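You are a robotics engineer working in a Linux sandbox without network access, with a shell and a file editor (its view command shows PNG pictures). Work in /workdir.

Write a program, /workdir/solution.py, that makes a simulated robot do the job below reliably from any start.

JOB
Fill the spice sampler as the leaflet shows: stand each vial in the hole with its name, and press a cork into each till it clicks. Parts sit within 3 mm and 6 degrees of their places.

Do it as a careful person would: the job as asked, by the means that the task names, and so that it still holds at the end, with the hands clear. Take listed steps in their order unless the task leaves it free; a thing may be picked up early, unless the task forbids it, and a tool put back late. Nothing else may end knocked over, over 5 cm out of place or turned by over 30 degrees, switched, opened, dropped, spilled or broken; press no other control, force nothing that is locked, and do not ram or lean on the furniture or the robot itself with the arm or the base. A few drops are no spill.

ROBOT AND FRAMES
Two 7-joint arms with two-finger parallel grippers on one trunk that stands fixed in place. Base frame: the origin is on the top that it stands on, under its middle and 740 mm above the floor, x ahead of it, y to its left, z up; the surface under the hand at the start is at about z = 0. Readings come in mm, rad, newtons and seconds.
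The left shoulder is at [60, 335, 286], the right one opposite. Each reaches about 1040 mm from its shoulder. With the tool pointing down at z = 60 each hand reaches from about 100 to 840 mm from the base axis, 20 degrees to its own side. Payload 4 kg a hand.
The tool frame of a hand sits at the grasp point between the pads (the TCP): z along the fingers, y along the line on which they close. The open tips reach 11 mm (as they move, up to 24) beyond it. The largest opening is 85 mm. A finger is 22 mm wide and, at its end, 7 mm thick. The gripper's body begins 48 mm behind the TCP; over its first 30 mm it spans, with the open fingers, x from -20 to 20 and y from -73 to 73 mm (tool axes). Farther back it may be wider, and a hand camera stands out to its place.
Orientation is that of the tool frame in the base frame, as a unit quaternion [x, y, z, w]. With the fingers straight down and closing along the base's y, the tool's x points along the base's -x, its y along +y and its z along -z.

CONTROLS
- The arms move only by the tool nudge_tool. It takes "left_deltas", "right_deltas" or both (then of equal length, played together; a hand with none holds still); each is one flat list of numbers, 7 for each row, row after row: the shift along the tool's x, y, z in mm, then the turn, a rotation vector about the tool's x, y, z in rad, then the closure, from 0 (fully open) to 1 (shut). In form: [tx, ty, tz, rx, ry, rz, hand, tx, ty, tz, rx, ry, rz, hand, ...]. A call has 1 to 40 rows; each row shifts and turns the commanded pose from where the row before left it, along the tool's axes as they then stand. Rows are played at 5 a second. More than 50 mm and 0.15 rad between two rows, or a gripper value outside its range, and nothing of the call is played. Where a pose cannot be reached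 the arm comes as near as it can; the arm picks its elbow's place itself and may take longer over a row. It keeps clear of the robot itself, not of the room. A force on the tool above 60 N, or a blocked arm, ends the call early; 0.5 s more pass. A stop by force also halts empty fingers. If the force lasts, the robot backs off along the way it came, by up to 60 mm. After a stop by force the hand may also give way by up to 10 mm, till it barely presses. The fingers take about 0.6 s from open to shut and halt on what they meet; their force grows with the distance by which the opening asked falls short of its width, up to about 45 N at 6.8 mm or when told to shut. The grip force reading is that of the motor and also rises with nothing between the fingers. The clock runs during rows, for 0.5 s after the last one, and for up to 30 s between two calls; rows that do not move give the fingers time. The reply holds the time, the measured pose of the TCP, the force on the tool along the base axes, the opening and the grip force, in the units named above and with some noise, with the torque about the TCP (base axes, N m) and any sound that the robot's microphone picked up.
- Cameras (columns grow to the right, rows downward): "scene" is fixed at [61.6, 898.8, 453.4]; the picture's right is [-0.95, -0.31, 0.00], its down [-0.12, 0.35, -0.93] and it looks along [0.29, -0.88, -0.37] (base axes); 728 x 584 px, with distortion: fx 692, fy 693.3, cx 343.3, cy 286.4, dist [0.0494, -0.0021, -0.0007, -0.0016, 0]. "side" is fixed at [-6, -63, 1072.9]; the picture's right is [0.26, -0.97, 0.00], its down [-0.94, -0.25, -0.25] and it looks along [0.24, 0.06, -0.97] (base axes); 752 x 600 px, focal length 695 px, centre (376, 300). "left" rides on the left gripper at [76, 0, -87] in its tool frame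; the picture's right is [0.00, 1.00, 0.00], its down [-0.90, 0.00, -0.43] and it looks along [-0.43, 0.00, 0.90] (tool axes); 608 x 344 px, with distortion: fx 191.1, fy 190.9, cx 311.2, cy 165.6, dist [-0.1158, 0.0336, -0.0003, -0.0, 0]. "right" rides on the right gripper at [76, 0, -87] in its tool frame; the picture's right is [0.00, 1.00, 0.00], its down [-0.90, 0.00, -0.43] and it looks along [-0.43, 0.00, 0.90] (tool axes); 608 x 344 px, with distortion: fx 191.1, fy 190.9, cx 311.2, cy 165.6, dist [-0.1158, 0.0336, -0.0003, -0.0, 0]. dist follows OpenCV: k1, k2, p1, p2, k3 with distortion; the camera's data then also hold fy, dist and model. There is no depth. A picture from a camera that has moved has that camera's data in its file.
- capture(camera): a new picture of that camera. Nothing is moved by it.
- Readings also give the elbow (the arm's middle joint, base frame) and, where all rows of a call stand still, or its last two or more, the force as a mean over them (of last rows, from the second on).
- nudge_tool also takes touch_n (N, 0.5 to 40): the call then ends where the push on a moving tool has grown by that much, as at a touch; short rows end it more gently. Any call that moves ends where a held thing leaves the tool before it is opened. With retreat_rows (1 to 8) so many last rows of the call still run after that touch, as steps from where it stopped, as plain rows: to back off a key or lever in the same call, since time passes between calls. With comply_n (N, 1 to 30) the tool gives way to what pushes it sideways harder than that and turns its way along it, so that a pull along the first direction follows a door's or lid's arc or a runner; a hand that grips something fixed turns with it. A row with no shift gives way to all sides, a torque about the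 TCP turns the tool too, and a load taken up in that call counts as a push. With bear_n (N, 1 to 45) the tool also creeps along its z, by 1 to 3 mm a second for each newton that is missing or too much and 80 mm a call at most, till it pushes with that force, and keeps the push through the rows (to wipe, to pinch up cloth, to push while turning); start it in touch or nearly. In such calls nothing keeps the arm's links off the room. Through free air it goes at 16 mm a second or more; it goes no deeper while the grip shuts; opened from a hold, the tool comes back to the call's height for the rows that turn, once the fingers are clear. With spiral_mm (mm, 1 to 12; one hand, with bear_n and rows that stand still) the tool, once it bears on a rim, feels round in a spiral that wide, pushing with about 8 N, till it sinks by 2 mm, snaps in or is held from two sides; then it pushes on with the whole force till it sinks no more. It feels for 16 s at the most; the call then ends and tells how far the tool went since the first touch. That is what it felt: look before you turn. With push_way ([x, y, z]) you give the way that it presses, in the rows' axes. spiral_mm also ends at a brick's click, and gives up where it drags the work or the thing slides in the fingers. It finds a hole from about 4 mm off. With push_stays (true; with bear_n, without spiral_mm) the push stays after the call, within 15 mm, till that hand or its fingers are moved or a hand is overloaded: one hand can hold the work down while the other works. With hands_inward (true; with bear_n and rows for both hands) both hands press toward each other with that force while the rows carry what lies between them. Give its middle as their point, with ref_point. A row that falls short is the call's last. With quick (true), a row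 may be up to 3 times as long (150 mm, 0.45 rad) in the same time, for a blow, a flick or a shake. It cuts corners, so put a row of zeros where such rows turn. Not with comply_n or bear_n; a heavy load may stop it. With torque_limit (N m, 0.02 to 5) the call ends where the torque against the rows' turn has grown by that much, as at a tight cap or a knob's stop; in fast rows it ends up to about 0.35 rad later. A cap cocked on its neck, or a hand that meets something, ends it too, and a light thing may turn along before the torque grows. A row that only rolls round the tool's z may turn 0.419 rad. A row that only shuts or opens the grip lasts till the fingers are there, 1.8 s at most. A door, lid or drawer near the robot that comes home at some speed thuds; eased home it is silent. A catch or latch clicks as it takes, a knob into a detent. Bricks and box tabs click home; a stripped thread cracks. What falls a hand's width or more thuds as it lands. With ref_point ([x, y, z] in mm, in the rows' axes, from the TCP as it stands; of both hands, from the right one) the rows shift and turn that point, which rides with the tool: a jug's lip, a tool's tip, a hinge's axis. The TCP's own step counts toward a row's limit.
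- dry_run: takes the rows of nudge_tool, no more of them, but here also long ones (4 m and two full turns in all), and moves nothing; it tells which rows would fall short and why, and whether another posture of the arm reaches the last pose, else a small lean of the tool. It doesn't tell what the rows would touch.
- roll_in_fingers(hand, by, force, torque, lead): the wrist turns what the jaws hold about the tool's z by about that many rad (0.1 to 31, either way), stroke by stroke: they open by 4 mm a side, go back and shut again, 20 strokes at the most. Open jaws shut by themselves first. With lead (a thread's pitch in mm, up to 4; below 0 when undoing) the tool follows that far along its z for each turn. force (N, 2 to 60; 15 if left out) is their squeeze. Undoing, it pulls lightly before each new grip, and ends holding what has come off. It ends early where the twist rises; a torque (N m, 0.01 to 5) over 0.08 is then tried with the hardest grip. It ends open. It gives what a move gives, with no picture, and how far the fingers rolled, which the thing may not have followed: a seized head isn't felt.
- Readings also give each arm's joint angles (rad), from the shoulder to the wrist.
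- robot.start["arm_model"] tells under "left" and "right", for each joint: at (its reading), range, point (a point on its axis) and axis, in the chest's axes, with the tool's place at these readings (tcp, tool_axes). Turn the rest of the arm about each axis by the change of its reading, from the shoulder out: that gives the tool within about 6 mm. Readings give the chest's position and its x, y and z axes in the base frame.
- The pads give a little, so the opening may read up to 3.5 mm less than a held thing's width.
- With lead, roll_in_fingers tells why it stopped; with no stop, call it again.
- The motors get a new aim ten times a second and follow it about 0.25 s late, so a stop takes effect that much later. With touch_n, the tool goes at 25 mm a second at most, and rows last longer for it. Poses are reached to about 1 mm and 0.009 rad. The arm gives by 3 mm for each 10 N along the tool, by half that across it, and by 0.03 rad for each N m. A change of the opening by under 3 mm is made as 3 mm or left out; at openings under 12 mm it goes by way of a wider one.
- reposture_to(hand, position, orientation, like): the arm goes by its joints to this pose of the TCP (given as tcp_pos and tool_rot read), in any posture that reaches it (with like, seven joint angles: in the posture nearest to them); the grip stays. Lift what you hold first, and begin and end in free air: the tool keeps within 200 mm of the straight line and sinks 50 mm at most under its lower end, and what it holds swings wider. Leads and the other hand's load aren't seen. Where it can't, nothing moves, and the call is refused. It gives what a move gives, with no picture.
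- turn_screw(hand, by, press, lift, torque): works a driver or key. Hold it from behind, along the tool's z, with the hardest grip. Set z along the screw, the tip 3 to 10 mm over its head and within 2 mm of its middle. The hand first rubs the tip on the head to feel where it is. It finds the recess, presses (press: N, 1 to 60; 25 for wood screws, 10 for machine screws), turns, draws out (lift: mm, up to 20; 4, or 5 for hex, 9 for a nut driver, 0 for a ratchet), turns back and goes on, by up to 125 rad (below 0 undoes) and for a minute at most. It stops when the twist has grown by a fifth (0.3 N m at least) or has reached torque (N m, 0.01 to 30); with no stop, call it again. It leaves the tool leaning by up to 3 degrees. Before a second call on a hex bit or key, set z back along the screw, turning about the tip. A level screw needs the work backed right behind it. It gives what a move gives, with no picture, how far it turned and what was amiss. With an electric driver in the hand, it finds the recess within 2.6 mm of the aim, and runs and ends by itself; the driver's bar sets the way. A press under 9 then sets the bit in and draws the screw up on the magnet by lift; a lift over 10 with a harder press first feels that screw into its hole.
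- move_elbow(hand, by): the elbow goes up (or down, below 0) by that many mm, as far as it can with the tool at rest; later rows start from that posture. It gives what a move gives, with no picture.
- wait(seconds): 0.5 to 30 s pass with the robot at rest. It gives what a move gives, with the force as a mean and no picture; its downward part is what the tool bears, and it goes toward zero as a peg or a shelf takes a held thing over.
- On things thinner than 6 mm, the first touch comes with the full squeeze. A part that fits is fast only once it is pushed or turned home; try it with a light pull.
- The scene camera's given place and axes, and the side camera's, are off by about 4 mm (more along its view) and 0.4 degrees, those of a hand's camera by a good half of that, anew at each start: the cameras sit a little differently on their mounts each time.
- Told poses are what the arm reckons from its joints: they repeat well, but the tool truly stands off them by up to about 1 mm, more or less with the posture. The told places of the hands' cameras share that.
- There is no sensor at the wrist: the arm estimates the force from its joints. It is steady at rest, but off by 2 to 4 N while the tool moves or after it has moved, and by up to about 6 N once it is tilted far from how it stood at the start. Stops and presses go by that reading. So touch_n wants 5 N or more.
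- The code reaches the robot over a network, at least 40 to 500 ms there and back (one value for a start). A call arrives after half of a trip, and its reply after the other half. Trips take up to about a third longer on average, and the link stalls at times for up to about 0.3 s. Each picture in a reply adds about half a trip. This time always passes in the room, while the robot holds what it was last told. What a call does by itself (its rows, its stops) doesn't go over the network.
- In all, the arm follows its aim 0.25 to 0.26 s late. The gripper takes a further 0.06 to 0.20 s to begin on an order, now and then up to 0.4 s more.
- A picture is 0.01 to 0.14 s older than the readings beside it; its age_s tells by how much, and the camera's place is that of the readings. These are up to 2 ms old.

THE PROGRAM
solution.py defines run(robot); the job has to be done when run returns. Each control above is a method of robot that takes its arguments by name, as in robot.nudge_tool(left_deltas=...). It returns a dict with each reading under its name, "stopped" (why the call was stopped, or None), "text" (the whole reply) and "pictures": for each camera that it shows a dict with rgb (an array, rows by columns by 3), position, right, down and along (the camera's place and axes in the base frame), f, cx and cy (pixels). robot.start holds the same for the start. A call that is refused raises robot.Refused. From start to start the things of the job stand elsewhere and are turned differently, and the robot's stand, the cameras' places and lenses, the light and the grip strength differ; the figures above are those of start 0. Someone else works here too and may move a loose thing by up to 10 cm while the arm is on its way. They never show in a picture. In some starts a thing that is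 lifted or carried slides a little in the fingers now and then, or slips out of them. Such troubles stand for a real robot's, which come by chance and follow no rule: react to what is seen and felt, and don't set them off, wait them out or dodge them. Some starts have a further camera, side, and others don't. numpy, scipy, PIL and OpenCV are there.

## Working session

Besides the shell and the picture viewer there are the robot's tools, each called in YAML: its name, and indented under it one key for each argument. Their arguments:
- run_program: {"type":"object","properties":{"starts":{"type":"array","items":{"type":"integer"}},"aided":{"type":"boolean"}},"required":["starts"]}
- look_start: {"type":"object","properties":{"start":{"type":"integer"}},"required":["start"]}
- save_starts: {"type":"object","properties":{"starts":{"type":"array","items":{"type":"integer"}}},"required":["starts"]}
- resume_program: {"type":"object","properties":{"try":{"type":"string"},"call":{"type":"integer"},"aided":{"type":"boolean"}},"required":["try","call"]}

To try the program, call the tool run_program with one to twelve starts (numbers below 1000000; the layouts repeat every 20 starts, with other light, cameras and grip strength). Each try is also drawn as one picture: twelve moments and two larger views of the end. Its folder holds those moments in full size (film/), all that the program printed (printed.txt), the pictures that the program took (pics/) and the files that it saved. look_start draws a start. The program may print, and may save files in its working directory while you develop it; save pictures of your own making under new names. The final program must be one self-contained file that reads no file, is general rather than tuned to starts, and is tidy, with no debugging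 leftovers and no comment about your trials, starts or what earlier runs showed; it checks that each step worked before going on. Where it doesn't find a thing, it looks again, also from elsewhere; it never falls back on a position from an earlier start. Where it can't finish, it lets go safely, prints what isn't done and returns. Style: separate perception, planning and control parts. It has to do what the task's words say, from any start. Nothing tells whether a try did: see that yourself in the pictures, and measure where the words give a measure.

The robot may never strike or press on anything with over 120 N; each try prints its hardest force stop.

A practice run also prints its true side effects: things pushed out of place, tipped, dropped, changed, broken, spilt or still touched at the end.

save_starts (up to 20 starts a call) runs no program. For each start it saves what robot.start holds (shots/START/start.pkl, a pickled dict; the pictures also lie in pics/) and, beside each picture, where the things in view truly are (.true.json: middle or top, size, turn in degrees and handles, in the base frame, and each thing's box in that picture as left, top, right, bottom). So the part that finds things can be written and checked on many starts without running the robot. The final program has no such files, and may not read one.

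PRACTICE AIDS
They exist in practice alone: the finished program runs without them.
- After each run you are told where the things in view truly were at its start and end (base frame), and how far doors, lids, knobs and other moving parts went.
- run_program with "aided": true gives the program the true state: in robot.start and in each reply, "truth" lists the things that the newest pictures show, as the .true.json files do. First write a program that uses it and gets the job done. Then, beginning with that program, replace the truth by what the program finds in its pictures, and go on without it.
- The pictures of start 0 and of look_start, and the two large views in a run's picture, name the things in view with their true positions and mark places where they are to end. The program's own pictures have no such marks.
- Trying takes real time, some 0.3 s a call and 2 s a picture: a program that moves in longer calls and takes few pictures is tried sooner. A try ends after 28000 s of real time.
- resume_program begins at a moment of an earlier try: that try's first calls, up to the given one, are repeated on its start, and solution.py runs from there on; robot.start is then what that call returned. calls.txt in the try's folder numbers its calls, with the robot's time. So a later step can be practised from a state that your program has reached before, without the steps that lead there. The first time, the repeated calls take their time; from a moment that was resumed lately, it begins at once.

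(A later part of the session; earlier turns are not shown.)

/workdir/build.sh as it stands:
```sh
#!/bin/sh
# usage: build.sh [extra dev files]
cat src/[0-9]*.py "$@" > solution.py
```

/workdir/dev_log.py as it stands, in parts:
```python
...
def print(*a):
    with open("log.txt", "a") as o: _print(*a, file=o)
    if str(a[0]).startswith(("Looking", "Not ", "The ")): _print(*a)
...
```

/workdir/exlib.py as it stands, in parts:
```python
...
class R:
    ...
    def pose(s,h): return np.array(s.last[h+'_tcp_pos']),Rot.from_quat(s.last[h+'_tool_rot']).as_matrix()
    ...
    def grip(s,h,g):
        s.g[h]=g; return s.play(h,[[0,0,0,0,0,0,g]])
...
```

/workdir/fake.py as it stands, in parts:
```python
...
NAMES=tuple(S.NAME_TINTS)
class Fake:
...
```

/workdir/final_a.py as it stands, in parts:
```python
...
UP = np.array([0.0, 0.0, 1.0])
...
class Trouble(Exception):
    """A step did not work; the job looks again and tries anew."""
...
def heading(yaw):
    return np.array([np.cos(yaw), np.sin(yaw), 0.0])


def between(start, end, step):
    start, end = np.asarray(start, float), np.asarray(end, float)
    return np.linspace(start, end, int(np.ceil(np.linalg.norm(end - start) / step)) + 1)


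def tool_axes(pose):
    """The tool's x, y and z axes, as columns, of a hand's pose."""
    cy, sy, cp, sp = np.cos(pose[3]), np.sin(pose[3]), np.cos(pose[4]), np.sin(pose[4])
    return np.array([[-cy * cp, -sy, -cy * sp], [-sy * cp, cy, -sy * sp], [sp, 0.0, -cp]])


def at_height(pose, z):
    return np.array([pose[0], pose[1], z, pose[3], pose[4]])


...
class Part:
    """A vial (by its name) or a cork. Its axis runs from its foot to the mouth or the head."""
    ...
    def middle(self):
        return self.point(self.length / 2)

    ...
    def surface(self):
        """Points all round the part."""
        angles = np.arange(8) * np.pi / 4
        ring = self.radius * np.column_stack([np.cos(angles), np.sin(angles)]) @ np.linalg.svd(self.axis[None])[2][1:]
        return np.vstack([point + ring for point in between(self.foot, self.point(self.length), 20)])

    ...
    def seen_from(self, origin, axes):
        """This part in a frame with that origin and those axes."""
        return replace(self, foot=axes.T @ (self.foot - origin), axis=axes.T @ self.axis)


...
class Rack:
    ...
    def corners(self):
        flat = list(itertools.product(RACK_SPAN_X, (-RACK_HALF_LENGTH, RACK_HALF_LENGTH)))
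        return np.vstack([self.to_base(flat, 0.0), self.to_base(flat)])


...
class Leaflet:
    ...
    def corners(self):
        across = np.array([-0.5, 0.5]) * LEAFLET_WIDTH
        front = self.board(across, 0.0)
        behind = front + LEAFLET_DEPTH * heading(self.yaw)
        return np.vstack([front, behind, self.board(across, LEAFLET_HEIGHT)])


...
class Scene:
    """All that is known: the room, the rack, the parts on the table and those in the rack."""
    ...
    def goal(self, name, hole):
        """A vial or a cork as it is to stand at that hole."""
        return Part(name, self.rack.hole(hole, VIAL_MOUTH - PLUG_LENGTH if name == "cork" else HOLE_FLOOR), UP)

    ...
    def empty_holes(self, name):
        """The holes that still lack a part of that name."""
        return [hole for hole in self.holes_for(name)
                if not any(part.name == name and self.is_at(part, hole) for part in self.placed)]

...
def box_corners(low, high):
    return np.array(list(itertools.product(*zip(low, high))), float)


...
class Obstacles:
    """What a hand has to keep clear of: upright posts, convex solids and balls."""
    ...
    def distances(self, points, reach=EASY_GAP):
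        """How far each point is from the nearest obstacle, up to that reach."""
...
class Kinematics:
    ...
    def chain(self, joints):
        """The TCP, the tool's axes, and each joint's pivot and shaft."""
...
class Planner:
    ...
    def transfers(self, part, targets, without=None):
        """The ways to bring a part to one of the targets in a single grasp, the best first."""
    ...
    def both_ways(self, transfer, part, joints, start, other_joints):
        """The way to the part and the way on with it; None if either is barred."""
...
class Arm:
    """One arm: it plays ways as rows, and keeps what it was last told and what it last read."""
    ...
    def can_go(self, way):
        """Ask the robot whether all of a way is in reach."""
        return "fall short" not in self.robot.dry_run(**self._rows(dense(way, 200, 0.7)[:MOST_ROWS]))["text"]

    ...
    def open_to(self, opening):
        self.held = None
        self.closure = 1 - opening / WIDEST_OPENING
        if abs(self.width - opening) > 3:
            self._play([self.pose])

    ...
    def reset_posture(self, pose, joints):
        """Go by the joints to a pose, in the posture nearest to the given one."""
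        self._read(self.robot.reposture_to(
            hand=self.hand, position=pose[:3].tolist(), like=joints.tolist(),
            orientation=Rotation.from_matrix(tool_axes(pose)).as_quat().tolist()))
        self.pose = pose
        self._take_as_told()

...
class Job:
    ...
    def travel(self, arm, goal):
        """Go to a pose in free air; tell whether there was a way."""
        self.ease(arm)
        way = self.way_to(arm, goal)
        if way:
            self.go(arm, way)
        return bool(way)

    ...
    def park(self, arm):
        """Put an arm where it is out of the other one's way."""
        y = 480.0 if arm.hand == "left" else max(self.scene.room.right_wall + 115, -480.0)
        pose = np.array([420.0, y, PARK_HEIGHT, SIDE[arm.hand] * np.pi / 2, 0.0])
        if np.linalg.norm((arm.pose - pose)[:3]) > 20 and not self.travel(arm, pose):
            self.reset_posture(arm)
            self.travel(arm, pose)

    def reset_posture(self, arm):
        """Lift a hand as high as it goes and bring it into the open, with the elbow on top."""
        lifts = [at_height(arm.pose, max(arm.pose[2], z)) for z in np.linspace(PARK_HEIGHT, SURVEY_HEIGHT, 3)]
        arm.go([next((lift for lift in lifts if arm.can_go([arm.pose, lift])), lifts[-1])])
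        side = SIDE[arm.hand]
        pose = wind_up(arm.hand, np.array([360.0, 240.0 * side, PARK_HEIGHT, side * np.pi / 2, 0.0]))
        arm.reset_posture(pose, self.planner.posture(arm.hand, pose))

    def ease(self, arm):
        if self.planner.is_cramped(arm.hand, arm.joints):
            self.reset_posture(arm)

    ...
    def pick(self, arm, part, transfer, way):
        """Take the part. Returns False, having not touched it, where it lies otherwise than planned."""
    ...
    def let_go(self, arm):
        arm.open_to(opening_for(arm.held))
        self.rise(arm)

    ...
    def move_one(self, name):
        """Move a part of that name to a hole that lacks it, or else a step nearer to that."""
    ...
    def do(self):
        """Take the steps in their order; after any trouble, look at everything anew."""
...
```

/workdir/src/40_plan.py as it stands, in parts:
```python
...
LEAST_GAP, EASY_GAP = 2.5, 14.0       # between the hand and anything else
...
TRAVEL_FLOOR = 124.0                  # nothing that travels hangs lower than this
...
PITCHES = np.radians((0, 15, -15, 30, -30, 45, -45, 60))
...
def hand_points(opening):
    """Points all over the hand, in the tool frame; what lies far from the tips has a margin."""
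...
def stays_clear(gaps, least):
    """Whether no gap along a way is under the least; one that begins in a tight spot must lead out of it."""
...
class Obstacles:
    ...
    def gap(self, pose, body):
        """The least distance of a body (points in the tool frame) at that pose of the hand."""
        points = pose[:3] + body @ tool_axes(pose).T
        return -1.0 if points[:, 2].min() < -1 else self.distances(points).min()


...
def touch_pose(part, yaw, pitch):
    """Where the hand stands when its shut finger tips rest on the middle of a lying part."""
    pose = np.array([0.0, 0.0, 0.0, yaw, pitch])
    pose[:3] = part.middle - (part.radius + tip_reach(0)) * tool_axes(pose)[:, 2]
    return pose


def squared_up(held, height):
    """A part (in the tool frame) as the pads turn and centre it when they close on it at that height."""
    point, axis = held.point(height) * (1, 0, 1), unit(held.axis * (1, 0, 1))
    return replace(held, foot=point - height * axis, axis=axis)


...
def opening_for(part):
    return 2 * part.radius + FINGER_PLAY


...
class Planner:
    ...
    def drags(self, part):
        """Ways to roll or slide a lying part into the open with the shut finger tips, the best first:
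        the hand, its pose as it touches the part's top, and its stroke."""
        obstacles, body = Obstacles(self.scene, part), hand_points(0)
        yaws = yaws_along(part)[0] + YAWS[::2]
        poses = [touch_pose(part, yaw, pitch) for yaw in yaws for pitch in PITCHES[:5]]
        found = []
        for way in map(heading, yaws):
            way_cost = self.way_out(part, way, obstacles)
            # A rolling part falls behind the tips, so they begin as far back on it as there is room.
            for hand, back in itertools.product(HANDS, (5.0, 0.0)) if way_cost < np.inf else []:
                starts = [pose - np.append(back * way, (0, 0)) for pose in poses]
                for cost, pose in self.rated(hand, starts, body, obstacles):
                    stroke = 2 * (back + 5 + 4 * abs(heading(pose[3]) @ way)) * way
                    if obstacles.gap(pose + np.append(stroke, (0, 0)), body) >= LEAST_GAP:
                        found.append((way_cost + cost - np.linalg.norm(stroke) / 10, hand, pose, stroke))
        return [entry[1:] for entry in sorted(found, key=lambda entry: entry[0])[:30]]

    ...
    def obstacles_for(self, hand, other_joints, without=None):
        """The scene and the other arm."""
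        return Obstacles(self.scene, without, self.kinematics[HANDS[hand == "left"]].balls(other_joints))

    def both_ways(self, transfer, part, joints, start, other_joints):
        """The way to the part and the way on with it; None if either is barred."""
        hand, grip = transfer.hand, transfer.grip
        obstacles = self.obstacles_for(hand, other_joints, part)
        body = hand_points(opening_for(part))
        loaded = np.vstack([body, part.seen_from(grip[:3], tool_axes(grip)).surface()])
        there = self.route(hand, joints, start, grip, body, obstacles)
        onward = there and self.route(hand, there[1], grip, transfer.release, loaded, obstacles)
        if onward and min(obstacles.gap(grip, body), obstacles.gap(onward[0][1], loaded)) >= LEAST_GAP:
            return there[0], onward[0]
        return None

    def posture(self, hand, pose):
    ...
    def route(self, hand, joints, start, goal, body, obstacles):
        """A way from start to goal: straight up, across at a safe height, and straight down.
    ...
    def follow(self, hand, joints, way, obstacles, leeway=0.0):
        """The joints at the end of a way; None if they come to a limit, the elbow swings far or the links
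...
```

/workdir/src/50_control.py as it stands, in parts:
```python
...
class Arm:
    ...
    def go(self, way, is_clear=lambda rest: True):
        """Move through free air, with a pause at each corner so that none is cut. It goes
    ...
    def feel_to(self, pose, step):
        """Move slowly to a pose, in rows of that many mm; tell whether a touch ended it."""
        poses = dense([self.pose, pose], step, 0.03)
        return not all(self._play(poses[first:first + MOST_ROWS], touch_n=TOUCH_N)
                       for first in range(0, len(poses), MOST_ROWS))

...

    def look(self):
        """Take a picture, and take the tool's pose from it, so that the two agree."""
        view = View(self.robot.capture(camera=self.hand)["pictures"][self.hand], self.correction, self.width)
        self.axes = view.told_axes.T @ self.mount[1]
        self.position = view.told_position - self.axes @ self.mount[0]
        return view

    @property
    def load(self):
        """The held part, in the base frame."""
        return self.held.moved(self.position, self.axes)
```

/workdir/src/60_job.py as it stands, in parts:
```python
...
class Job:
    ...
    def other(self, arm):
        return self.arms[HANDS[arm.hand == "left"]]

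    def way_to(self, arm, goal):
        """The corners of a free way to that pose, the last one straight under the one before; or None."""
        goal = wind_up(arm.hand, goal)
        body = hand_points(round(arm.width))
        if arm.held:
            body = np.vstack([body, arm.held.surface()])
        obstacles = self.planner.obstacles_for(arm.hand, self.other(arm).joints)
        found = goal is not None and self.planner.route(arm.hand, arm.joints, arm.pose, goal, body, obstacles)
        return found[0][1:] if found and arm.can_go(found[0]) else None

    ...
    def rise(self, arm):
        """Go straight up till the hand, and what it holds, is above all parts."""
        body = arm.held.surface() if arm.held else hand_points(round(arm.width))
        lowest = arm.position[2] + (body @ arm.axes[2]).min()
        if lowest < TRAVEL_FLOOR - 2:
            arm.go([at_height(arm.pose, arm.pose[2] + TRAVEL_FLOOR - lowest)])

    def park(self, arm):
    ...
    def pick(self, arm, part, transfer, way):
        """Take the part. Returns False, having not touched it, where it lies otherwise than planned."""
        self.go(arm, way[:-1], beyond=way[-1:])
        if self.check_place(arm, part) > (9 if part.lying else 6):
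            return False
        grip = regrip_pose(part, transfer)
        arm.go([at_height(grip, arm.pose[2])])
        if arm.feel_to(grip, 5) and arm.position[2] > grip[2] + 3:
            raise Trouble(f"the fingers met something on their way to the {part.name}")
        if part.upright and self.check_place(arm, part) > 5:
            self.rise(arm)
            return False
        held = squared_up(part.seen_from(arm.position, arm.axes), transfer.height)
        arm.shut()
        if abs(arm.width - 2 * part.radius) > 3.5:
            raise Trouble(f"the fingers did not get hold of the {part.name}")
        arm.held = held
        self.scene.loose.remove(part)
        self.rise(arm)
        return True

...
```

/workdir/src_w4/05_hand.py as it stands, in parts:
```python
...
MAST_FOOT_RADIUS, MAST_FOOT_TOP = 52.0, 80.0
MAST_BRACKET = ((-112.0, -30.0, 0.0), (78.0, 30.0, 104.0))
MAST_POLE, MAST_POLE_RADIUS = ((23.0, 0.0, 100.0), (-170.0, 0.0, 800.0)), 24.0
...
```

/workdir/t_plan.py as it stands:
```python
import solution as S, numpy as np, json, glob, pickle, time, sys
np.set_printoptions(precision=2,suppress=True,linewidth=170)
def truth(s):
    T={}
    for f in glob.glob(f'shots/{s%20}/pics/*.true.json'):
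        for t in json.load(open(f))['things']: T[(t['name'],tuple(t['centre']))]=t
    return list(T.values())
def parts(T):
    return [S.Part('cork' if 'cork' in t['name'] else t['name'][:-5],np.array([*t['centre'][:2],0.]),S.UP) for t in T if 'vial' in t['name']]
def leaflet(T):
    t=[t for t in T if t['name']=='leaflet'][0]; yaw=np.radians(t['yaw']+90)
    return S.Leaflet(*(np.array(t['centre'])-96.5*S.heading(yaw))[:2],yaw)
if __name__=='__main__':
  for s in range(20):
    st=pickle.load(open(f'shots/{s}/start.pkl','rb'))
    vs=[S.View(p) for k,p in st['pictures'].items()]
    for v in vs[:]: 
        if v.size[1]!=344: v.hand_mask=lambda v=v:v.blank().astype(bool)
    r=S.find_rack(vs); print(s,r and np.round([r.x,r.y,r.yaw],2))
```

View /workdir/v/mast.png

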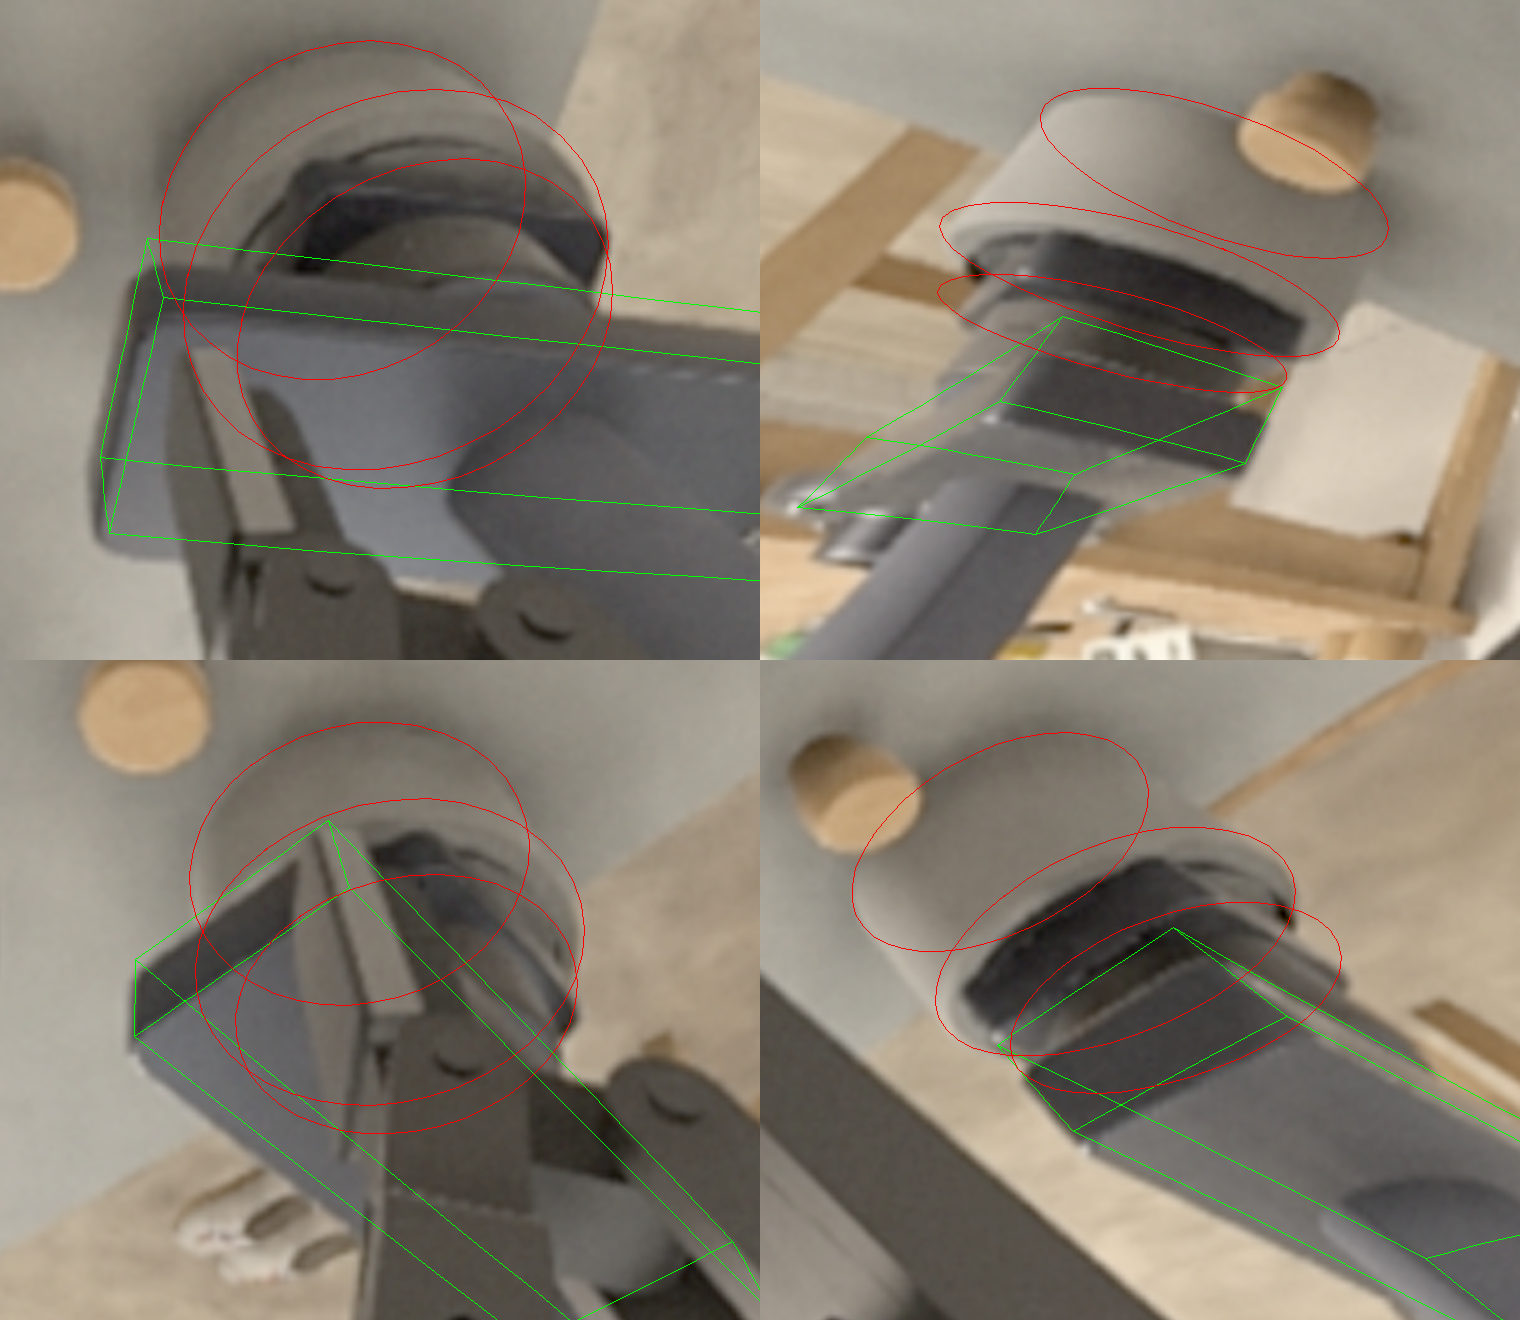

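```bash
cd /workdir; cat > t_moved.py <<'E'
"""Move one part by up to 10 cm and see whether the job can place it."""
import fake, solution as S, numpy as np, sys, time, itertools
ORDER=list(itertools.chain(*S.LEAFLET_STEPS))
def free(f,others,q):
    sc=S.Scene(f.room,f.rack,others,[]); ob=S.Obstacles(sc)
    pts=q.surface()
    ob.solids=[S.ConvexHull(c).equations for c in [S.box_corners((-112,-25,87),(71,25,107)),f.rack.corners(),f.room.leaflet.corners()]+[S.box_corners(*b) for b in f.room.boxes]]
    return ob.distances(pts).min()>GAP and q.middle[0]>40 and f.room.right_wall+16+GAP<q.middle[1]<f.room.left_edge-20
GAP=8
def case(n,k,seed,at=None):
    f=fake.Fake(n,0,seed); rng=np.random.default_rng([n,k,seed])
    sc0=S.Scene(f.room,f.rack)
    vials={p.name:p for p in f.parts if not p.is_cork}; corks=[p for p in f.parts if p.is_cork]
    if k<7: part=vials[ORDER[k]]; placed=[sc0.goal(nm,fake.NAMES.index(nm)) for nm in ORDER[:k]]; rest=[vials[nm] for nm in ORDER[k+1:]]+corks
    else:
        part=corks[k-7]; last=rng.integers(7); rest=[]
        placed=[sc0.goal(nm,fake.NAMES.index(nm)) for nm in ORDER]+[sc0.goal('cork',h) for h in range(7) if h!=last]
    others=[p for p in f.parts if p is not part]
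    for _ in range(100):
        q=S.replace(part,foot=part.foot+S.heading(rng.uniform(0,7))*rng.uniform(40,100))
        if at is not None: q.foot[:2]=at; break
        if free(f,others,q): break
    else: return
    f.parts=placed+rest+[q]
    S.Arm.look=lambda a:type('V',(),{'corrected':lambda v,c:v})()
    S.find_parts=lambda v,sc:[S.replace(p) for p in f.parts if p.bottom<4]
    def rp(v,p,sc,any_way=False):
        c=[q for q in f.parts if q.name==p.name and np.linalg.norm(q.middle-p.middle)<25]
        return S.replace(c[0]) if c and v else None
    S.refit_part=rp; S.refit_rack=lambda v,r,m:r; S.covered=lambda *a:None
    msgs=[]; S.print=lambda *a:msgs.append(a[0])
    job=S.Job(f); job.scene.room,job.scene.rack=f.room,f.rack; job.scene.placed=list(placed); job.scene.loose=[S.replace(p) for p in rest+[q]]
    for a in job.arms.values(): job.reset_posture(a)
    job.next_step=lambda:(lambda:job.move_one(q.name)) if job.scene.empty_holes(q.name) else None
    t=time.time()
    try: job.do(); ok=True
    except S.Trouble as e: ok=False
    if not ok or f.picks>1 or msgs or at is not None: print('OK  ' if ok else 'FAIL',n,k,seed,q.name,q.foot[:2].round(),'wall',f.room.right_wall,'rack',f.rack.x,f.rack.y,'picks',f.picks,len(msgs),msgs[:1],f.log[-4:],'%.0fs'%(time.time()-t),flush=True)
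    return ok
if __name__=='__main__':
    res=[case(n,k,int(seed)) for seed in sys.argv[1:] for n in range(20) for k in range(14)]
    print('cases',sum(r is not None for r in res),'failed',res.count(False))
E
export OMP_NUM_THREADS=1; (timeout 560 python3 t_moved.py 0 1 > a.txt 2>&1 &) ; timeout 560 python3 t_moved.py 2 3 > b.txt 2>&1; sleep 5; cat a.txt b.txt | cut -c1-170
```

```text
FAIL 18 9 0 cork [ 666. -259.] wall -595 rack 285 10 picks 0 6 ['Looking again: there is no way to take the cork.'] [] 3s
FAIL 18 9 1 cork [ 693. -303.] wall -595 rack 285 10 picks 0 6 ['Looking again: there is no way to take the cork.'] [] 3s
cases 560 failed 2
OK   8 6 2 pea flower [576. 279.] wall -595 rack 235 10 picks 2 0 [] ['l pea  45', '(table)', 'l pea  0'] 1s
FAIL 7 11 3 cork [85.  2.] wall -645 rack 335 -40 picks 0 6 ['Looking again: there is no way to take the cork.'] [] 8s
FAIL 8 7 3 cork [83. 17.] wall -595 rack 235 10 picks 0 6 ['Looking again: there is no way to take the cork.'] [] 9s
FAIL 18 9 3 cork [ 663. -250.] wall -595 rack 285 10 picks 0 6 ['Looking again: there is no way to take the cork.'] [] 3s
cases 560 failed 3
```

```bash
cd /workdir; cp -r src src_w6; python3 - <<'E'
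def sub(p,a,b):
    s=open(p).read(); assert s.count(a)==1,(p,a,s.count(a)); open(p,'w').write(s.replace(a,b))
sub('src/05_hand.py','MAST_BRACKET = ((-112.0, -30.0, 0.0), (78.0, 30.0, 104.0))','MAST_BRACKET = np.array([(-112.0, -27.0, 85.0), (73.0, 27.0, 108.0)])    # a plate that juts out over the table')
sub('src/40_plan.py','''def squared_up(held, height):''','''def is_under_bracket(pose, body):
    """Whether the mast's bracket bars a body (points in the tool frame) from going straight up."""
    points = pose[:3] + body @ tool_axes(pose).T
    return np.all((points > MAST_BRACKET[0] - (8, 8, np.inf)) & (points < MAST_BRACKET[1] + 8), axis=1).any()


def drawn_back(pose, body):
    """That pose, or else the nearest one back along the fingers from which the way up is free."""
    poses = [pose - np.append(back * tool_axes(pose)[:, 2], (0, 0)) for back in range(0, 151, 15)]
    return next((drawn for drawn in poses if not is_under_bracket(drawn, body)), poses[-1])


def loaded_hand(part, grip):
    """Points all over the open hand and the part between its fingers, in the tool frame."""
    return np.vstack([hand_points(opening_for(part)), part.seen_from(grip[:3], tool_axes(grip)).surface()])


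def squared_up(held, height):''')
sub('src/40_plan.py','''        poses = [touch_pose(part, yaw, pitch) for yaw in yaws for pitch in PITCHES[:5]]
''','''        poses = [touch_pose(part, yaw, pitch) for yaw in yaws for pitch in PITCHES[:5]]
        poses = [pose for pose in poses if not is_under_bracket(pose, body)]
''')
sub('src/40_plan.py','''        body = hand_points(opening_for(part))
        loaded = np.vstack([body, part.seen_from(grip[:3], tool_axes(grip)).surface()])
        there = self.route(hand, joints, start, grip, body, obstacles)
        onward = there and self.route(hand, there[1], grip, transfer.release, loaded, obstacles)
        if onward and min(obstacles.gap(grip, body), obstacles.gap(onward[0][1], loaded)) >= LEAST_GAP:
            return there[0], onward[0]
        return None
''','''        body, loaded = hand_points(opening_for(part)), loaded_hand(part, grip)
        entry = drawn_back(grip, loaded)
        way_in = between(entry, grip, 10)
        if min(obstacles.gap(pose, body) for pose in way_in) < LEAST_GAP:
            return None
        if not stays_clear((obstacles.gap(pose, loaded) for pose in way_in[::-1]), LEAST_GAP):
            return None
        there = self.route(hand, joints, start, entry, body, obstacles)
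        inside = there and self.follow(hand, there[1], [entry, grip, entry], obstacles) is not None
        onward = inside and self.route(hand, there[1], entry, transfer.release, loaded, obstacles)
        if onward and obstacles.gap(onward[0][1], loaded) >= LEAST_GAP:
            return there[0], [grip] + onward[0]
        return None
''')
sub('src/50_control.py','''    @property
    def load(self):''','''    @property
    def body(self):
        """Points all over the hand and what it holds, in the tool frame."""
        return np.vstack([hand_points(round(self.width))] + ([self.held.surface()] if self.held else []))

    @property
    def load(self):''')
sub('src/60_job.py','''        body = hand_points(round(arm.width))
        if arm.held:
            body = np.vstack([body, arm.held.surface()])
        obstacles = self.planner.obstacles_for(arm.hand, self.other(arm).joints)
        found = goal is not None and self.planner.route(arm.hand, arm.joints, arm.pose, goal, body, obstacles)
''','''        obstacles = self.planner.obstacles_for(arm.hand, self.other(arm).joints)
        found = goal is not None and self.planner.route(arm.hand, arm.joints, arm.pose, goal, arm.body, obstacles)
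''')
sub('src/60_job.py','''        """Go straight up till the hand, and what it holds, is above all parts."""
        body = arm.held.surface() if arm.held else hand_points(round(arm.width))
        lowest = arm.position[2] + (body @ arm.axes[2]).min()
        if lowest < TRAVEL_FLOOR - 2:
            arm.go([at_height(arm.pose, arm.pose[2] + TRAVEL_FLOOR - lowest)])
''','''        """Go up till the hand, and what it holds, is above all parts."""
        lowest = arm.position[2] + (arm.body @ arm.axes[2]).min()
        if lowest < TRAVEL_FLOOR - 2:
            free = drawn_back(arm.pose, arm.body)
            arm.go([free, at_height(free, arm.pose[2] + TRAVEL_FLOOR - lowest)])
''')
sub('src/60_job.py','''        arm.go([at_height(grip, arm.pose[2])])
        if arm.feel_to(grip, 5) and arm.position[2] > grip[2] + 3:
''','''        entry = drawn_back(grip, loaded_hand(part, grip))
        arm.go([at_height(entry, arm.pose[2])])
        way_in = [entry, grip] if entry[2] > grip[2] else [grip]
        if any(arm.feel_to(pose, 5) for pose in way_in) and arm.position[2] > grip[2] + 3:
''')
E
sh build.sh; export OMP_NUM_THREADS=1; python3 - <<'E'
import t_moved as M
for at in [(91,3),(85,2),(83,17),(75,0),(70,5),(60,40),(40,62),(55,-50),(100,0),(45,-70)]:
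    M.case(7,11,3,at)
for at in [(91,3),(88,-20),(60,48),(40,62),(100,0)]:
    M.case(7,3,3,at)
E
```

```text
OK   7 11 3 cork [91.  3.] wall -645 rack 335 -40 picks 1 0 [] ['r cork -15'] 0s
OK   7 11 3 cork [85.  2.] wall -645 rack 335 -40 picks 1 0 [] ['r cork -30'] 0s
OK   7 11 3 cork [83. 17.] wall -645 rack 335 -40 picks 1 0 [] ['r cork -30'] 0s
OK   7 11 3 cork [75.  0.] wall -645 rack 335 -40 picks 1 0 [] ['r cork -30'] 0s
OK   7 11 3 cork [70.  5.] wall -645 rack 335 -40 picks 1 0 [] ['r cork -30'] 0s
OK   7 11 3 cork [60. 40.] wall -645 rack 335 -40 picks 1 0 [] ['r cork -30'] 0s
OK   7 11 3 cork [40. 62.] wall -645 rack 335 -40 picks 1 0 [] ['r cork -30'] 0s
OK   7 11 3 cork [ 55. -50.] wall -645 rack 335 -40 picks 1 0 [] ['l cork -30'] 0s
OK   7 11 3 cork [100.   0.] wall -645 rack 335 -40 picks 1 0 [] ['r cork -15'] 0s
OK   7 11 3 cork [ 45. -70.] wall -645 rack 335 -40 picks 1 0 [] ['l cork -15'] 0s
OK   7 3 3 hibiscus [91.  3.] wall -645 rack 335 -40 picks 1 0 [] ['r hibi -15'] 0s
OK   7 3 3 hibiscus [ 88. -20.] wall -645 rack 335 -40 picks 1 0 [] ['r hibi -15'] 0s
OK   7 3 3 hibiscus [60. 48.] wall -645 rack 335 -40 picks 1 0 [] ['r hibi -30'] 0s
OK   7 3 3 hibiscus [40. 62.] wall -645 rack 335 -40 picks 1 0 [] ['r hibi -15'] 0s
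OK   7 3 3 hibiscus [100.   0.] wall -645 rack 335 -40 picks 1 0 [] ['r hibi -15'] 0s
```

```bash
cd /workdir; cat > dev_mast.py <<'E'


# ---- dev: put a cork by the mast ----
_gb1 = Job.get_bearings
def _gb_mast(self):
    _gb1(self)
    k = int(abs(self.robot.start["left_tcp_pos"][0] * 10))
    if abs(self.scene.rack.y + 40) < 5 and abs(self.scene.rack.x - 335) < 5: return
    for name, spot in (("cork", {0: (73, 4), 1: (62, -40), 2: (80, 20)}[k % 3]), ("fennel", (45, 75))):
        target = Part(name, np.array([*spot, 0.0]), UP)
        for part in sorted([p for p in self.scene.loose if p.name == name], key=lambda p: np.linalg.norm(p.foot)):
            ts = [t for t in self.planner.transfers(part, [target])]
            done = False
            for t in ts[:30]:
                arm = self.arms[t.hand]; self.park(self.other(arm)); self.ease(arm); arm.open_to(opening_for(part))
                entry = drawn_back(t.release, loaded_hand(target, t.release))
                t2 = replace(t, release=entry)
                ob = Obstacles(self.scene, part)
                if min(ob.gap(p, hand_points(44)) for p in between(entry, t.release, 8)) < 3: continue
                ways = self.planner.both_ways(t2, part, arm.joints, arm.pose, self.other(arm).joints)
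                if not ways: continue
                if not arm.can_go(ways[0] + ways[1] + [t.release]):
                    print("HOOK dry run refuses", np.round(t.release, 2)); continue
                if self.pick(arm, part, t2, ways[0][1:]):
                    self.travel(arm, at_height(entry, 190))
                    print("HOOK", name, spot, t.hand, np.round(t.release, 2), entry)
                    arm.feel_to(at_height(entry, entry[2] + 6), 5); arm.feel_to(at_height(t.release, t.release[2] + 6), 3)
                    arm.feel_to(at_height(t.release, t.release[2] - 4), 2)
                    self.let_go(arm)
                done = True
                break
            if done: break
    raise Trouble("HOOK done")
Job.get_bearings = _gb_mast
E
sh build.sh dev_log.py dev_mast.py; python3 -c "import solution"
```

```text
(no output)
```

run_program:
  starts: [47,20,22,25,26]
  aided: true

```text
start 47: the program ran to its end; ended at 690 s after 492 calls; force stops 0; side effects: none; picture: runs/019_start47/film.png
truly, at the start (base frame, mm): fennel vial middle [281.0, 252.0, 44.0], turned -52.0 degrees; cardamom vial middle [237.0, -54.0, 44.0], turned 24.0 degrees; cacao vial middle [373.0, 234.0, 44.0], turned 129.0 degrees; hibiscus vial middle [169.0, 145.0, 44.0], turned 24.0 degrees; cinnamon vial middle [202.0, 246.0, 44.0], turned 138.0 degrees; chilli vial middle [433.0, 310.0, 44.0], turned 52.0 degrees; pea flower vial middle [418.0, 369.0, 44.0], turned -55.0 degrees; vial cork middle [460.0, -391.0, 13.0], turned -18.0 degrees; vial cork middle [442.0, -127.0, 13.0], turned 84.0 degrees; vial cork middle [130.0, -272.0, 13.0], turned 71.0 degrees; vial cork middle [442.0, -213.0, 13.0], turned -57.0 degrees; vial cork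 middle [157.0, 29.0, 13.0], turned 86.0 degrees; vial cork middle [297.0, -313.0, 13.0], turned 76.0 degrees; vial cork middle [354.0, -450.0, 13.0], turned -90.0 degrees; leaflet middle [638.0, -40.0, 133.0], turned -90.0 degrees
truly, at the end (base frame, mm): fennel vial middle [335.0, 104.0, 52.0], turned -53.0 degrees; cardamom vial middle [335.0, 56.0, 52.0], turned 24.0 degrees; cacao vial middle [334.0, 8.0, 52.0], turned 130.0 degrees; hibiscus vial middle [336.0, -40.0, 52.0], turned 24.0 degrees; cinnamon vial middle [335.0, -88.0, 52.0], turned 137.0 degrees; chilli vial middle [335.0, -136.0, 52.0], turned 52.0 degrees; pea flower vial middle [335.0, -185.0, 52.0], turned -70.0 degrees; vial cork middle [335.0, -136.0, 97.0], turned -18.0 degrees; vial cork middle [335.0, 104.0, 97.0], turned 83.0 degrees; vial cork middle [335.0, -88.0, 97.0], turned 71.0 degrees; vial cork middle [335.0, 56.0, 97.0], turned -57.0 degrees; vial cork middle [334.0, 8.0, 97.0], turned 86.0 degrees; vial cork middle [336.0, -40.0, 97.0], turned 77.0 degrees; vial cork middle [335.0, -185.0, 97.0], turned -76.0 degrees; lemongrass canister middle [682.0, -460.0, 72.0], turned -95.0 degrees; chamomile canister middle [677.0, -570.0, 72.0], turned -78.0 degrees
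Looking again: the part slipped out of the fingers.
The sampler is filled and corked.

start 20: the program ran to its end; ended at 996 s after 766 calls; force stops 0; side effects: none; picture: runs/019_start20/film.png
truly, at the start (base frame, mm): fennel vial middle [419.0, 153.0, 44.0], turned -19.0 degrees; cardamom vial middle [242.0, 405.0, 44.0], turned 4.0 degrees; cacao vial middle [514.0, 433.0, 44.0], turned -49.0 degrees; hibiscus vial middle [432.0, 74.0, 44.0], turned 126.0 degrees; cinnamon vial middle [265.0, 106.0, 44.0], turned -144.0 degrees; chilli vial middle [471.0, 340.0, 44.0], turned 154.0 degrees; pea flower vial middle [394.0, 221.0, 44.0], turned -98.0 degrees; vial cork middle [432.0, -248.0, 13.0], turned -80.0 degrees; vial cork middle [575.0, -195.0, 13.0], turned -153.0 degrees; vial cork middle [214.0, -205.0, 13.0], turned 141.0 degrees; vial cork middle [465.0, -358.0, 13.0], turned -173.0 degrees; vial cork middle [393.0, -31.0, 13.0], turned 167.0 degrees; vial cork middle [391.0, -348.0, 13.0], turned 58.0 degrees; vial cork middle [213.0, -369.0, 13.0], turned 49.0 degrees; leaflet middle [635.0, 75.0, 133.0], turned -86.0 degrees; lemongrass canister middle [682.0, -360.0, 72.0], turned -95.0 degrees
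truly, at the end (base frame, mm): fennel vial middle [335.0, 205.0, 52.0], turned -20.0 degrees; cardamom vial middle [334.0, 156.0, 52.0], turned -26.0 degrees; cacao vial middle [335.0, 108.0, 52.0], turned -64.0 degrees; hibiscus vial middle [335.0, 60.0, 52.0], turned 90.0 degrees; cinnamon vial middle [335.0, 13.0, 52.0], turned 171.0 degrees; chilli vial middle [335.0, -36.0, 52.0], turned -72.0 degrees; pea flower vial middle [335.0, -84.0, 52.0], turned -158.0 degrees; vial cork middle [334.0, 156.0, 97.0], turned -79.0 degrees; vial cork middle [335.0, 60.0, 97.0], turned -151.0 degrees; vial cork middle [335.0, 108.0, 97.0], turned 141.0 degrees; vial cork middle [335.0, -36.0, 97.0], turned -172.0 degrees; vial cork middle [335.0, 205.0, 97.0], turned 121.0 degrees; vial cork middle [335.0, 13.0, 97.0], turned 57.0 degrees; vial cork middle [335.0, -84.0, 97.0], turned 49.0 degrees; chamomile canister middle [677.0, -470.0, 72.0], turned -78.0 degrees; lemongrass canister middle [682.0, -360.0, 72.0], turned -95.0 degrees
Looking again: the cork is not where it was.
Looking again: the part slipped out of the fingers.
Looking again: the part slipped out of the fingers.
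Looking again: the part slipped out of the fingers.
The sampler is filled and corked.

start 22: the program ran to its end; ended at 786 s after 562 calls; force stops 0; side effects: none; picture: runs/019_start22/film.png
truly, at the start (base frame, mm): fennel vial middle [381.0, 95.0, 44.0], turned -145.0 degrees; cardamom vial middle [462.0, 286.0, 44.0], turned -100.0 degrees; cacao vial middle [424.0, 24.0, 44.0], turned -81.0 degrees; hibiscus vial middle [267.0, 249.0, 44.0], turned -43.0 degrees; cinnamon vial middle [386.0, 229.0, 44.0], turned 169.0 degrees; chilli vial middle [285.0, 339.0, 44.0], turned -89.0 degrees; pea flower vial middle [478.0, 230.0, 44.0], turned 3.0 degrees; vial cork middle [408.0, -82.0, 13.0], turned -55.0 degrees; vial cork middle [405.0, -149.0, 13.0], turned 30.0 degrees; vial cork middle [255.0, -146.0, 13.0], turned 177.0 degrees; vial cork middle [408.0, -352.0, 13.0], turned -112.0 degrees; vial cork middle [391.0, -283.0, 13.0], turned -10.0 degrees; vial cork middle [444.0, -428.0, 13.0], turned -114.0 degrees; vial cork middle [245.0, -246.0, 13.0], turned -142.0 degrees; lemongrass canister middle [682.0, -410.0, 72.0], turned -95.0 degrees; leaflet middle [638.0, 10.0, 133.0], turned -90.0 degrees
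truly, at the end (base frame, mm): fennel vial middle [335.0, 155.0, 52.0], turned -115.0 degrees; cardamom vial middle [335.0, 106.0, 52.0], turned -100.0 degrees; cacao vial middle [335.0, 58.0, 52.0], turned -81.0 degrees; hibiscus vial middle [335.0, 10.0, 52.0], turned -43.0 degrees; cinnamon vial middle [335.0, -37.0, 52.0], turned 170.0 degrees; chilli vial middle [335.0, -86.0, 52.0], turned -73.0 degrees; pea flower vial middle [335.0, -134.0, 52.0], turned 2.0 degrees; vial cork middle [335.0, 155.0, 97.0], turned -85.0 degrees; vial cork middle [335.0, 106.0, 97.0], turned 59.0 degrees; vial cork middle [335.0, -86.0, 97.0], turned 56.0 degrees; vial cork middle [335.0, -37.0, 97.0], turned -111.0 degrees; vial cork middle [335.0, 10.0, 97.0], turned -10.0 degrees; vial cork middle [335.0, -134.0, 97.0], turned -114.0 degrees; vial cork middle [335.0, 58.0, 97.0], turned -142.0 degrees; chamomile canister middle [677.0, -520.0, 72.0], turned -78.0 degrees; lemongrass canister middle [682.0, -410.0, 72.0], turned -95.0 degrees
Looking again: HOOK done.
The sampler is filled and corked.

start 25: the program ran to its end; ended at 759 s after 546 calls; force stops 0; side effects: none; picture: runs/019_start25/film.png
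truly, at the start (base frame, mm): fennel vial middle [313.0, 271.0, 44.0], turned -51.0 degrees; cardamom vial middle [313.0, 351.0, 44.0], turned -32.0 degrees; cacao vial middle [274.0, 154.0, 44.0], turned -119.0 degrees; hibiscus vial middle [188.0, 217.0, 44.0], turned 39.0 degrees; cinnamon vial middle [139.0, 119.0, 44.0], turned 38.0 degrees; chilli vial middle [371.0, 44.0, 44.0], turned -117.0 degrees; pea flower vial middle [435.0, 195.0, 44.0], turned 20.0 degrees; vial cork middle [151.0, -326.0, 13.0], turned -88.0 degrees; vial cork middle [207.0, -375.0, 13.0], turned -14.0 degrees; vial cork middle [377.0, -315.0, 13.0], turned -90.0 degrees; vial cork middle [469.0, -386.0, 13.0], turned 105.0 degrees; vial cork middle [402.0, -71.0, 13.0], turned -22.0 degrees; vial cork middle [339.0, -229.0, 13.0], turned 64.0 degrees; vial cork middle [186.0, -197.0, 13.0], turned 60.0 degrees; leaflet middle [566.0, -111.0, 133.0], turned -94.0 degrees; lemongrass canister middle [632.0, -510.0, 72.0], turned -95.0 degrees
truly, at the end (base frame, mm): fennel vial middle [286.0, 54.0, 52.0], turned 114.0 degrees; cardamom vial middle [285.0, 6.0, 52.0], turned -47.0 degrees; cacao vial middle [285.0, -42.0, 52.0], turned -119.0 degrees; hibiscus vial middle [285.0, -90.0, 52.0], turned 39.0 degrees; cinnamon vial middle [285.0, -138.0, 52.0], turned 38.0 degrees; chilli vial middle [285.0, -186.0, 52.0], turned -102.0 degrees; pea flower vial middle [285.0, -234.0, 52.0], turned 20.0 degrees; vial cork middle [285.0, -90.0, 97.0], turned -134.0 degrees; vial cork middle [285.0, -138.0, 97.0], turned 1.0 degrees; vial cork middle [285.0, -42.0, 97.0], turned -90.0 degrees; vial cork middle [285.0, -186.0, 97.0], turned 105.0 degrees; vial cork middle [286.0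, 54.0, 97.0], turned -23.0 degrees; vial cork middle [285.0, 6.0, 97.0], turned 109.0 degrees; vial cork middle [285.0, -234.0, 97.0], turned 1.0 degrees; lemongrass canister middle [632.0, -510.0, 72.0], turned -95.0 degrees; chamomile canister middle [627.0, -620.0, 72.0], turned -78.0 degrees
Looking again: HOOK done.
The sampler is filled and corked.

start 26: the program ran to its end; ended at 714 s after 508 calls; force stops 0; side effects: none; picture: runs/019_start26/film.png
truly, at the start (base frame, mm): fennel vial middle [246.0, 298.0, 44.0], turned 68.0 degrees; cardamom vial middle [333.0, 174.0, 44.0], turned -73.0 degrees; cacao vial middle [403.0, 181.0, 44.0], turned -109.0 degrees; hibiscus vial middle [339.0, 60.0, 44.0], turned 118.0 degrees; cinnamon vial middle [210.0, 207.0, 44.0], turned -124.0 degrees; chilli vial middle [332.0, 265.0, 44.0], turned 23.0 degrees; pea flower vial middle [186.0, 26.0, 44.0], turned -39.0 degrees; vial cork middle [143.0, -169.0, 13.0], turned 161.0 degrees; vial cork middle [335.0, 7.0, 13.0], turned 88.0 degrees; vial cork middle [408.0, 0.0, 13.0], turned -22.0 degrees; vial cork middle [173.0, -287.0, 13.0], turned -91.0 degrees; vial cork middle [379.0, -94.0, 13.0], turned 24.0 degrees; vial cork middle [435.0, -107.0, 13.0], turned 69.0 degrees; vial cork middle [428.0, -165.0, 13.0], turned 85.0 degrees; leaflet middle [595.0, 47.0, 133.0], turned -91.0 degrees; lemongrass canister middle [632.0, -360.0, 72.0], turned -95.0 degrees
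truly, at the end (base frame, mm): fennel vial middle [285.0, 204.0, 52.0], turned 48.0 degrees; cardamom vial middle [285.0, 157.0, 52.0], turned -88.0 degrees; cacao vial middle [286.0, 108.0, 52.0], turned -109.0 degrees; hibiscus vial middle [285.0, 61.0, 52.0], turned 118.0 degrees; cinnamon vial middle [285.0, 12.0, 52.0], turned -169.0 degrees; chilli vial middle [285.0, -36.0, 52.0], turned 23.0 degrees; pea flower vial middle [285.0, -84.0, 52.0], turned -38.0 degrees; vial cork middle [285.0, -36.0, 97.0], turned 162.0 degrees; vial cork middle [285.0, 204.0, 97.0], turned 43.0 degrees; vial cork middle [285.0, 157.0, 97.0], turned -21.0 degrees; vial cork middle [285.0, -84.0, 97.0], turned -90.0 degrees; vial cork middle [286.0, 108.0, 97.0], turned 38.0 degrees; vial cork middle [285.0, 61.0, 97.0], turned 69.0 degrees; vial cork middle [285.0, 12.0, 97.0], turned 84.0 degrees; chamomile canister middle [627.0, -470.0, 72.0], turned -78.0 degrees; lemongrass canister middle [632.0, -360.0, 72.0], turned -95.0 degrees
Looking again: HOOK done.
The sampler is filled and corked.
```

```bash
cd /workdir; for s in 47 20 22 25 26; do echo "== $s"; grep -E "HOOK|^PICK (cork|fennel) \[ *[0-9]{2}\.|leant|Looking" runs/019_start$s/log.txt | cut -c1-165 | head -14; done; n=$(grep -nE "^PICK cork \[ *[0-9]{2}\." runs/019_start22/log.txt | head -1 | cut -d: -f1); sed -n "$n,$((n+14))p" runs/019_start22/log.txt | cut -c1-140
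```

```text
== 47
Looking again: the part slipped out of the fingers.
== 20
Looking again: the cork is not where it was.
Looking again: the part slipped out of the fingers.
Looking again: the part slipped out of the fingers.
Looking again: the part slipped out of the fingers.
== 22
HOOK cork (62, -40) left [ 67.4 -43.1  29.9   2.6  -0.5] [ 93.4 -58.1  81.8   2.6  -0.5]
HOOK fennel (45, 75) right [45.9 78.2 81.3 -1.8 -0.3] [45.9 78.2 81.3 -1.8 -0.3]
Looking again: HOOK done.
PICK fennel [45.2 77.   0. ] [0.0, 0.0, 1.0] right grip [-105.  -15.] release [  0. -15.] to [334.5 155.1   8. ] q [-0.06, 0.19, 0.42, 1.55, -0.08, 1.42, 2.05]
PICK cork [ 57.8 -38.8   0. ] [0.0, 0.0, 1.0] left grip [150. -30.] release [240. -30.] to [334.8 -84.9  83. ] q [-0.31, 0.19, 0.11, 1.54, -0.02, 1.42, 1.99]
== 25
HOOK cork (73, 4) right [79.3  4.  29.9 -3.1 -0.5] [109.3   4.   81.8  -3.1  -0.5]
HOOK fennel (45, 75) right [46.6 77.9 81.3 -2.1 -0.3] [46.6 77.9 81.3 -2.1 -0.3]
Looking again: HOOK done.
PICK fennel [45.2 77.2  0. ] [0.0, 0.0, 1.0] right grip [-105.  -15.] release [-30. -15.] to [285.2  54.5   8. ] q [-0.14, 0.19, 0.32, 1.55, -0.07, 1.41, 2.05]
PICK cork [73.5  4.2  0. ] [0.0, 0.0, 1.0] right grip [-180.  -30.] release [-240.  -30.] to [ 285.2 -233.5   83. ] q [0.8, 0.13, 0.26, 2.27, -0.04, 0.74, -1.3]
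== 26
HOOK fennel (45, 75) right [46.6 77.9 81.3 -2.1 -0.3] [46.6 77.9 81.3 -2.1 -0.3]
Looking again: HOOK done.
PICK fennel [47.  74.5  0. ] [0.0, 0.0, 1.0] right grip [-120.  -15.] release [-210.  -15.] to [284.8 203.9   8. ] q [0.32, 0.17, 0.72, 1.6, -0.1, 1.42, 1.98]
PICK cork [ 57.8 -38.8   0. ] [0.0, 0.0, 1.0] left grip [150. -30.] release [240. -30.] to [334.8 -84.9  83. ] q [-0.31, 0.19, 0.11, 1.54, -
  t=706 n78 l go<go [234.6 177.2 233.4] e[114, 302, 702] w44.4 F[0.8, -0.9, 0.7]  
  t=708 n78 l go<go [ 91.2 -57.9 149.1] e[200, 108, 615] w44.4 F[0.9, 1.2, 1.3]  
REFIT n78 cork 1 from [ 57.8 -38.8  12.5] [0.0, 0.0, 1.0] to (array([ 57.8, -39.5,  12.5]), [0.0, 0.0, 1.0], 0.45)
  t=709 n79 l go<pick [ 91.3 -57.9 149.1] e[200, 108, 615] w44.4 F[0.9, 1.2, 1.3]  
  t=713 n79 l feel_to<pick [ 91.  -59.   82.9] e[216, 76, 583] w44.4 F[1.2, 0.1, 1.3]  
  t=716 n79 l feel_to<pick [ 65.7 -44.2  31.1] e[217, 53, 560] w44.4 F[0.1, 0.3, -0.2]  
REFIT n79 cork 1 from [ 57.8 -39.5  12.5] [0.0, 0.0, 1.0] to (array([ 58.2, -39.5,  12.5]), [0.0, 0.0, 1.0], 0.39)
  t=718 n80 l shut<pick [ 65.9 -44.2  31.2] e[217, 53, 561] w31.5 F[0.0, -0.3, 0.3]  
  t=720 n80 l go<rise [ 91.3 -58.6 156.1] e[198, 111, 617] w31.5 F[-0.5, 0.0, 0.9] load [ 84.2 -54.6 124.5] 
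  t=722 n80 l go<go [224.5 -68.2 155.2] e[238, 175, 634] w31.5 F[1.6, 0.1, -0.1] load [216.9 -71.  123.6] 
  t=724 n80 l go<go [339.  -77.4 156.1] e[243, 203, 643] w31.5 F[-0.7, 0.2, -0.4] load [335.  -84.8 124.6] 
  t=725 n80 l feel_to<lower_into_rack [339.  -77.9 139.6] e[252, 197, 636] w31.5 F[1.2, -0.1, 0.3] load [334.9 -85.  108. ] 
  t=726 n81 l feel_to<lower_into_rack [339.  -78.  131.8] e[257, 195, 632] w31.5 F[1.6, 0.0, 0.8] load [334.9 -85.1 100.2] 
  t=730 n81 l feel_to<lower_into_rack [340.2 -78.1 116.6] e[266, 191, 625] w31.5 F[-0.4, 0.8, 1.3] load [336.2 -85.2  85. ] stopped in row 1
```

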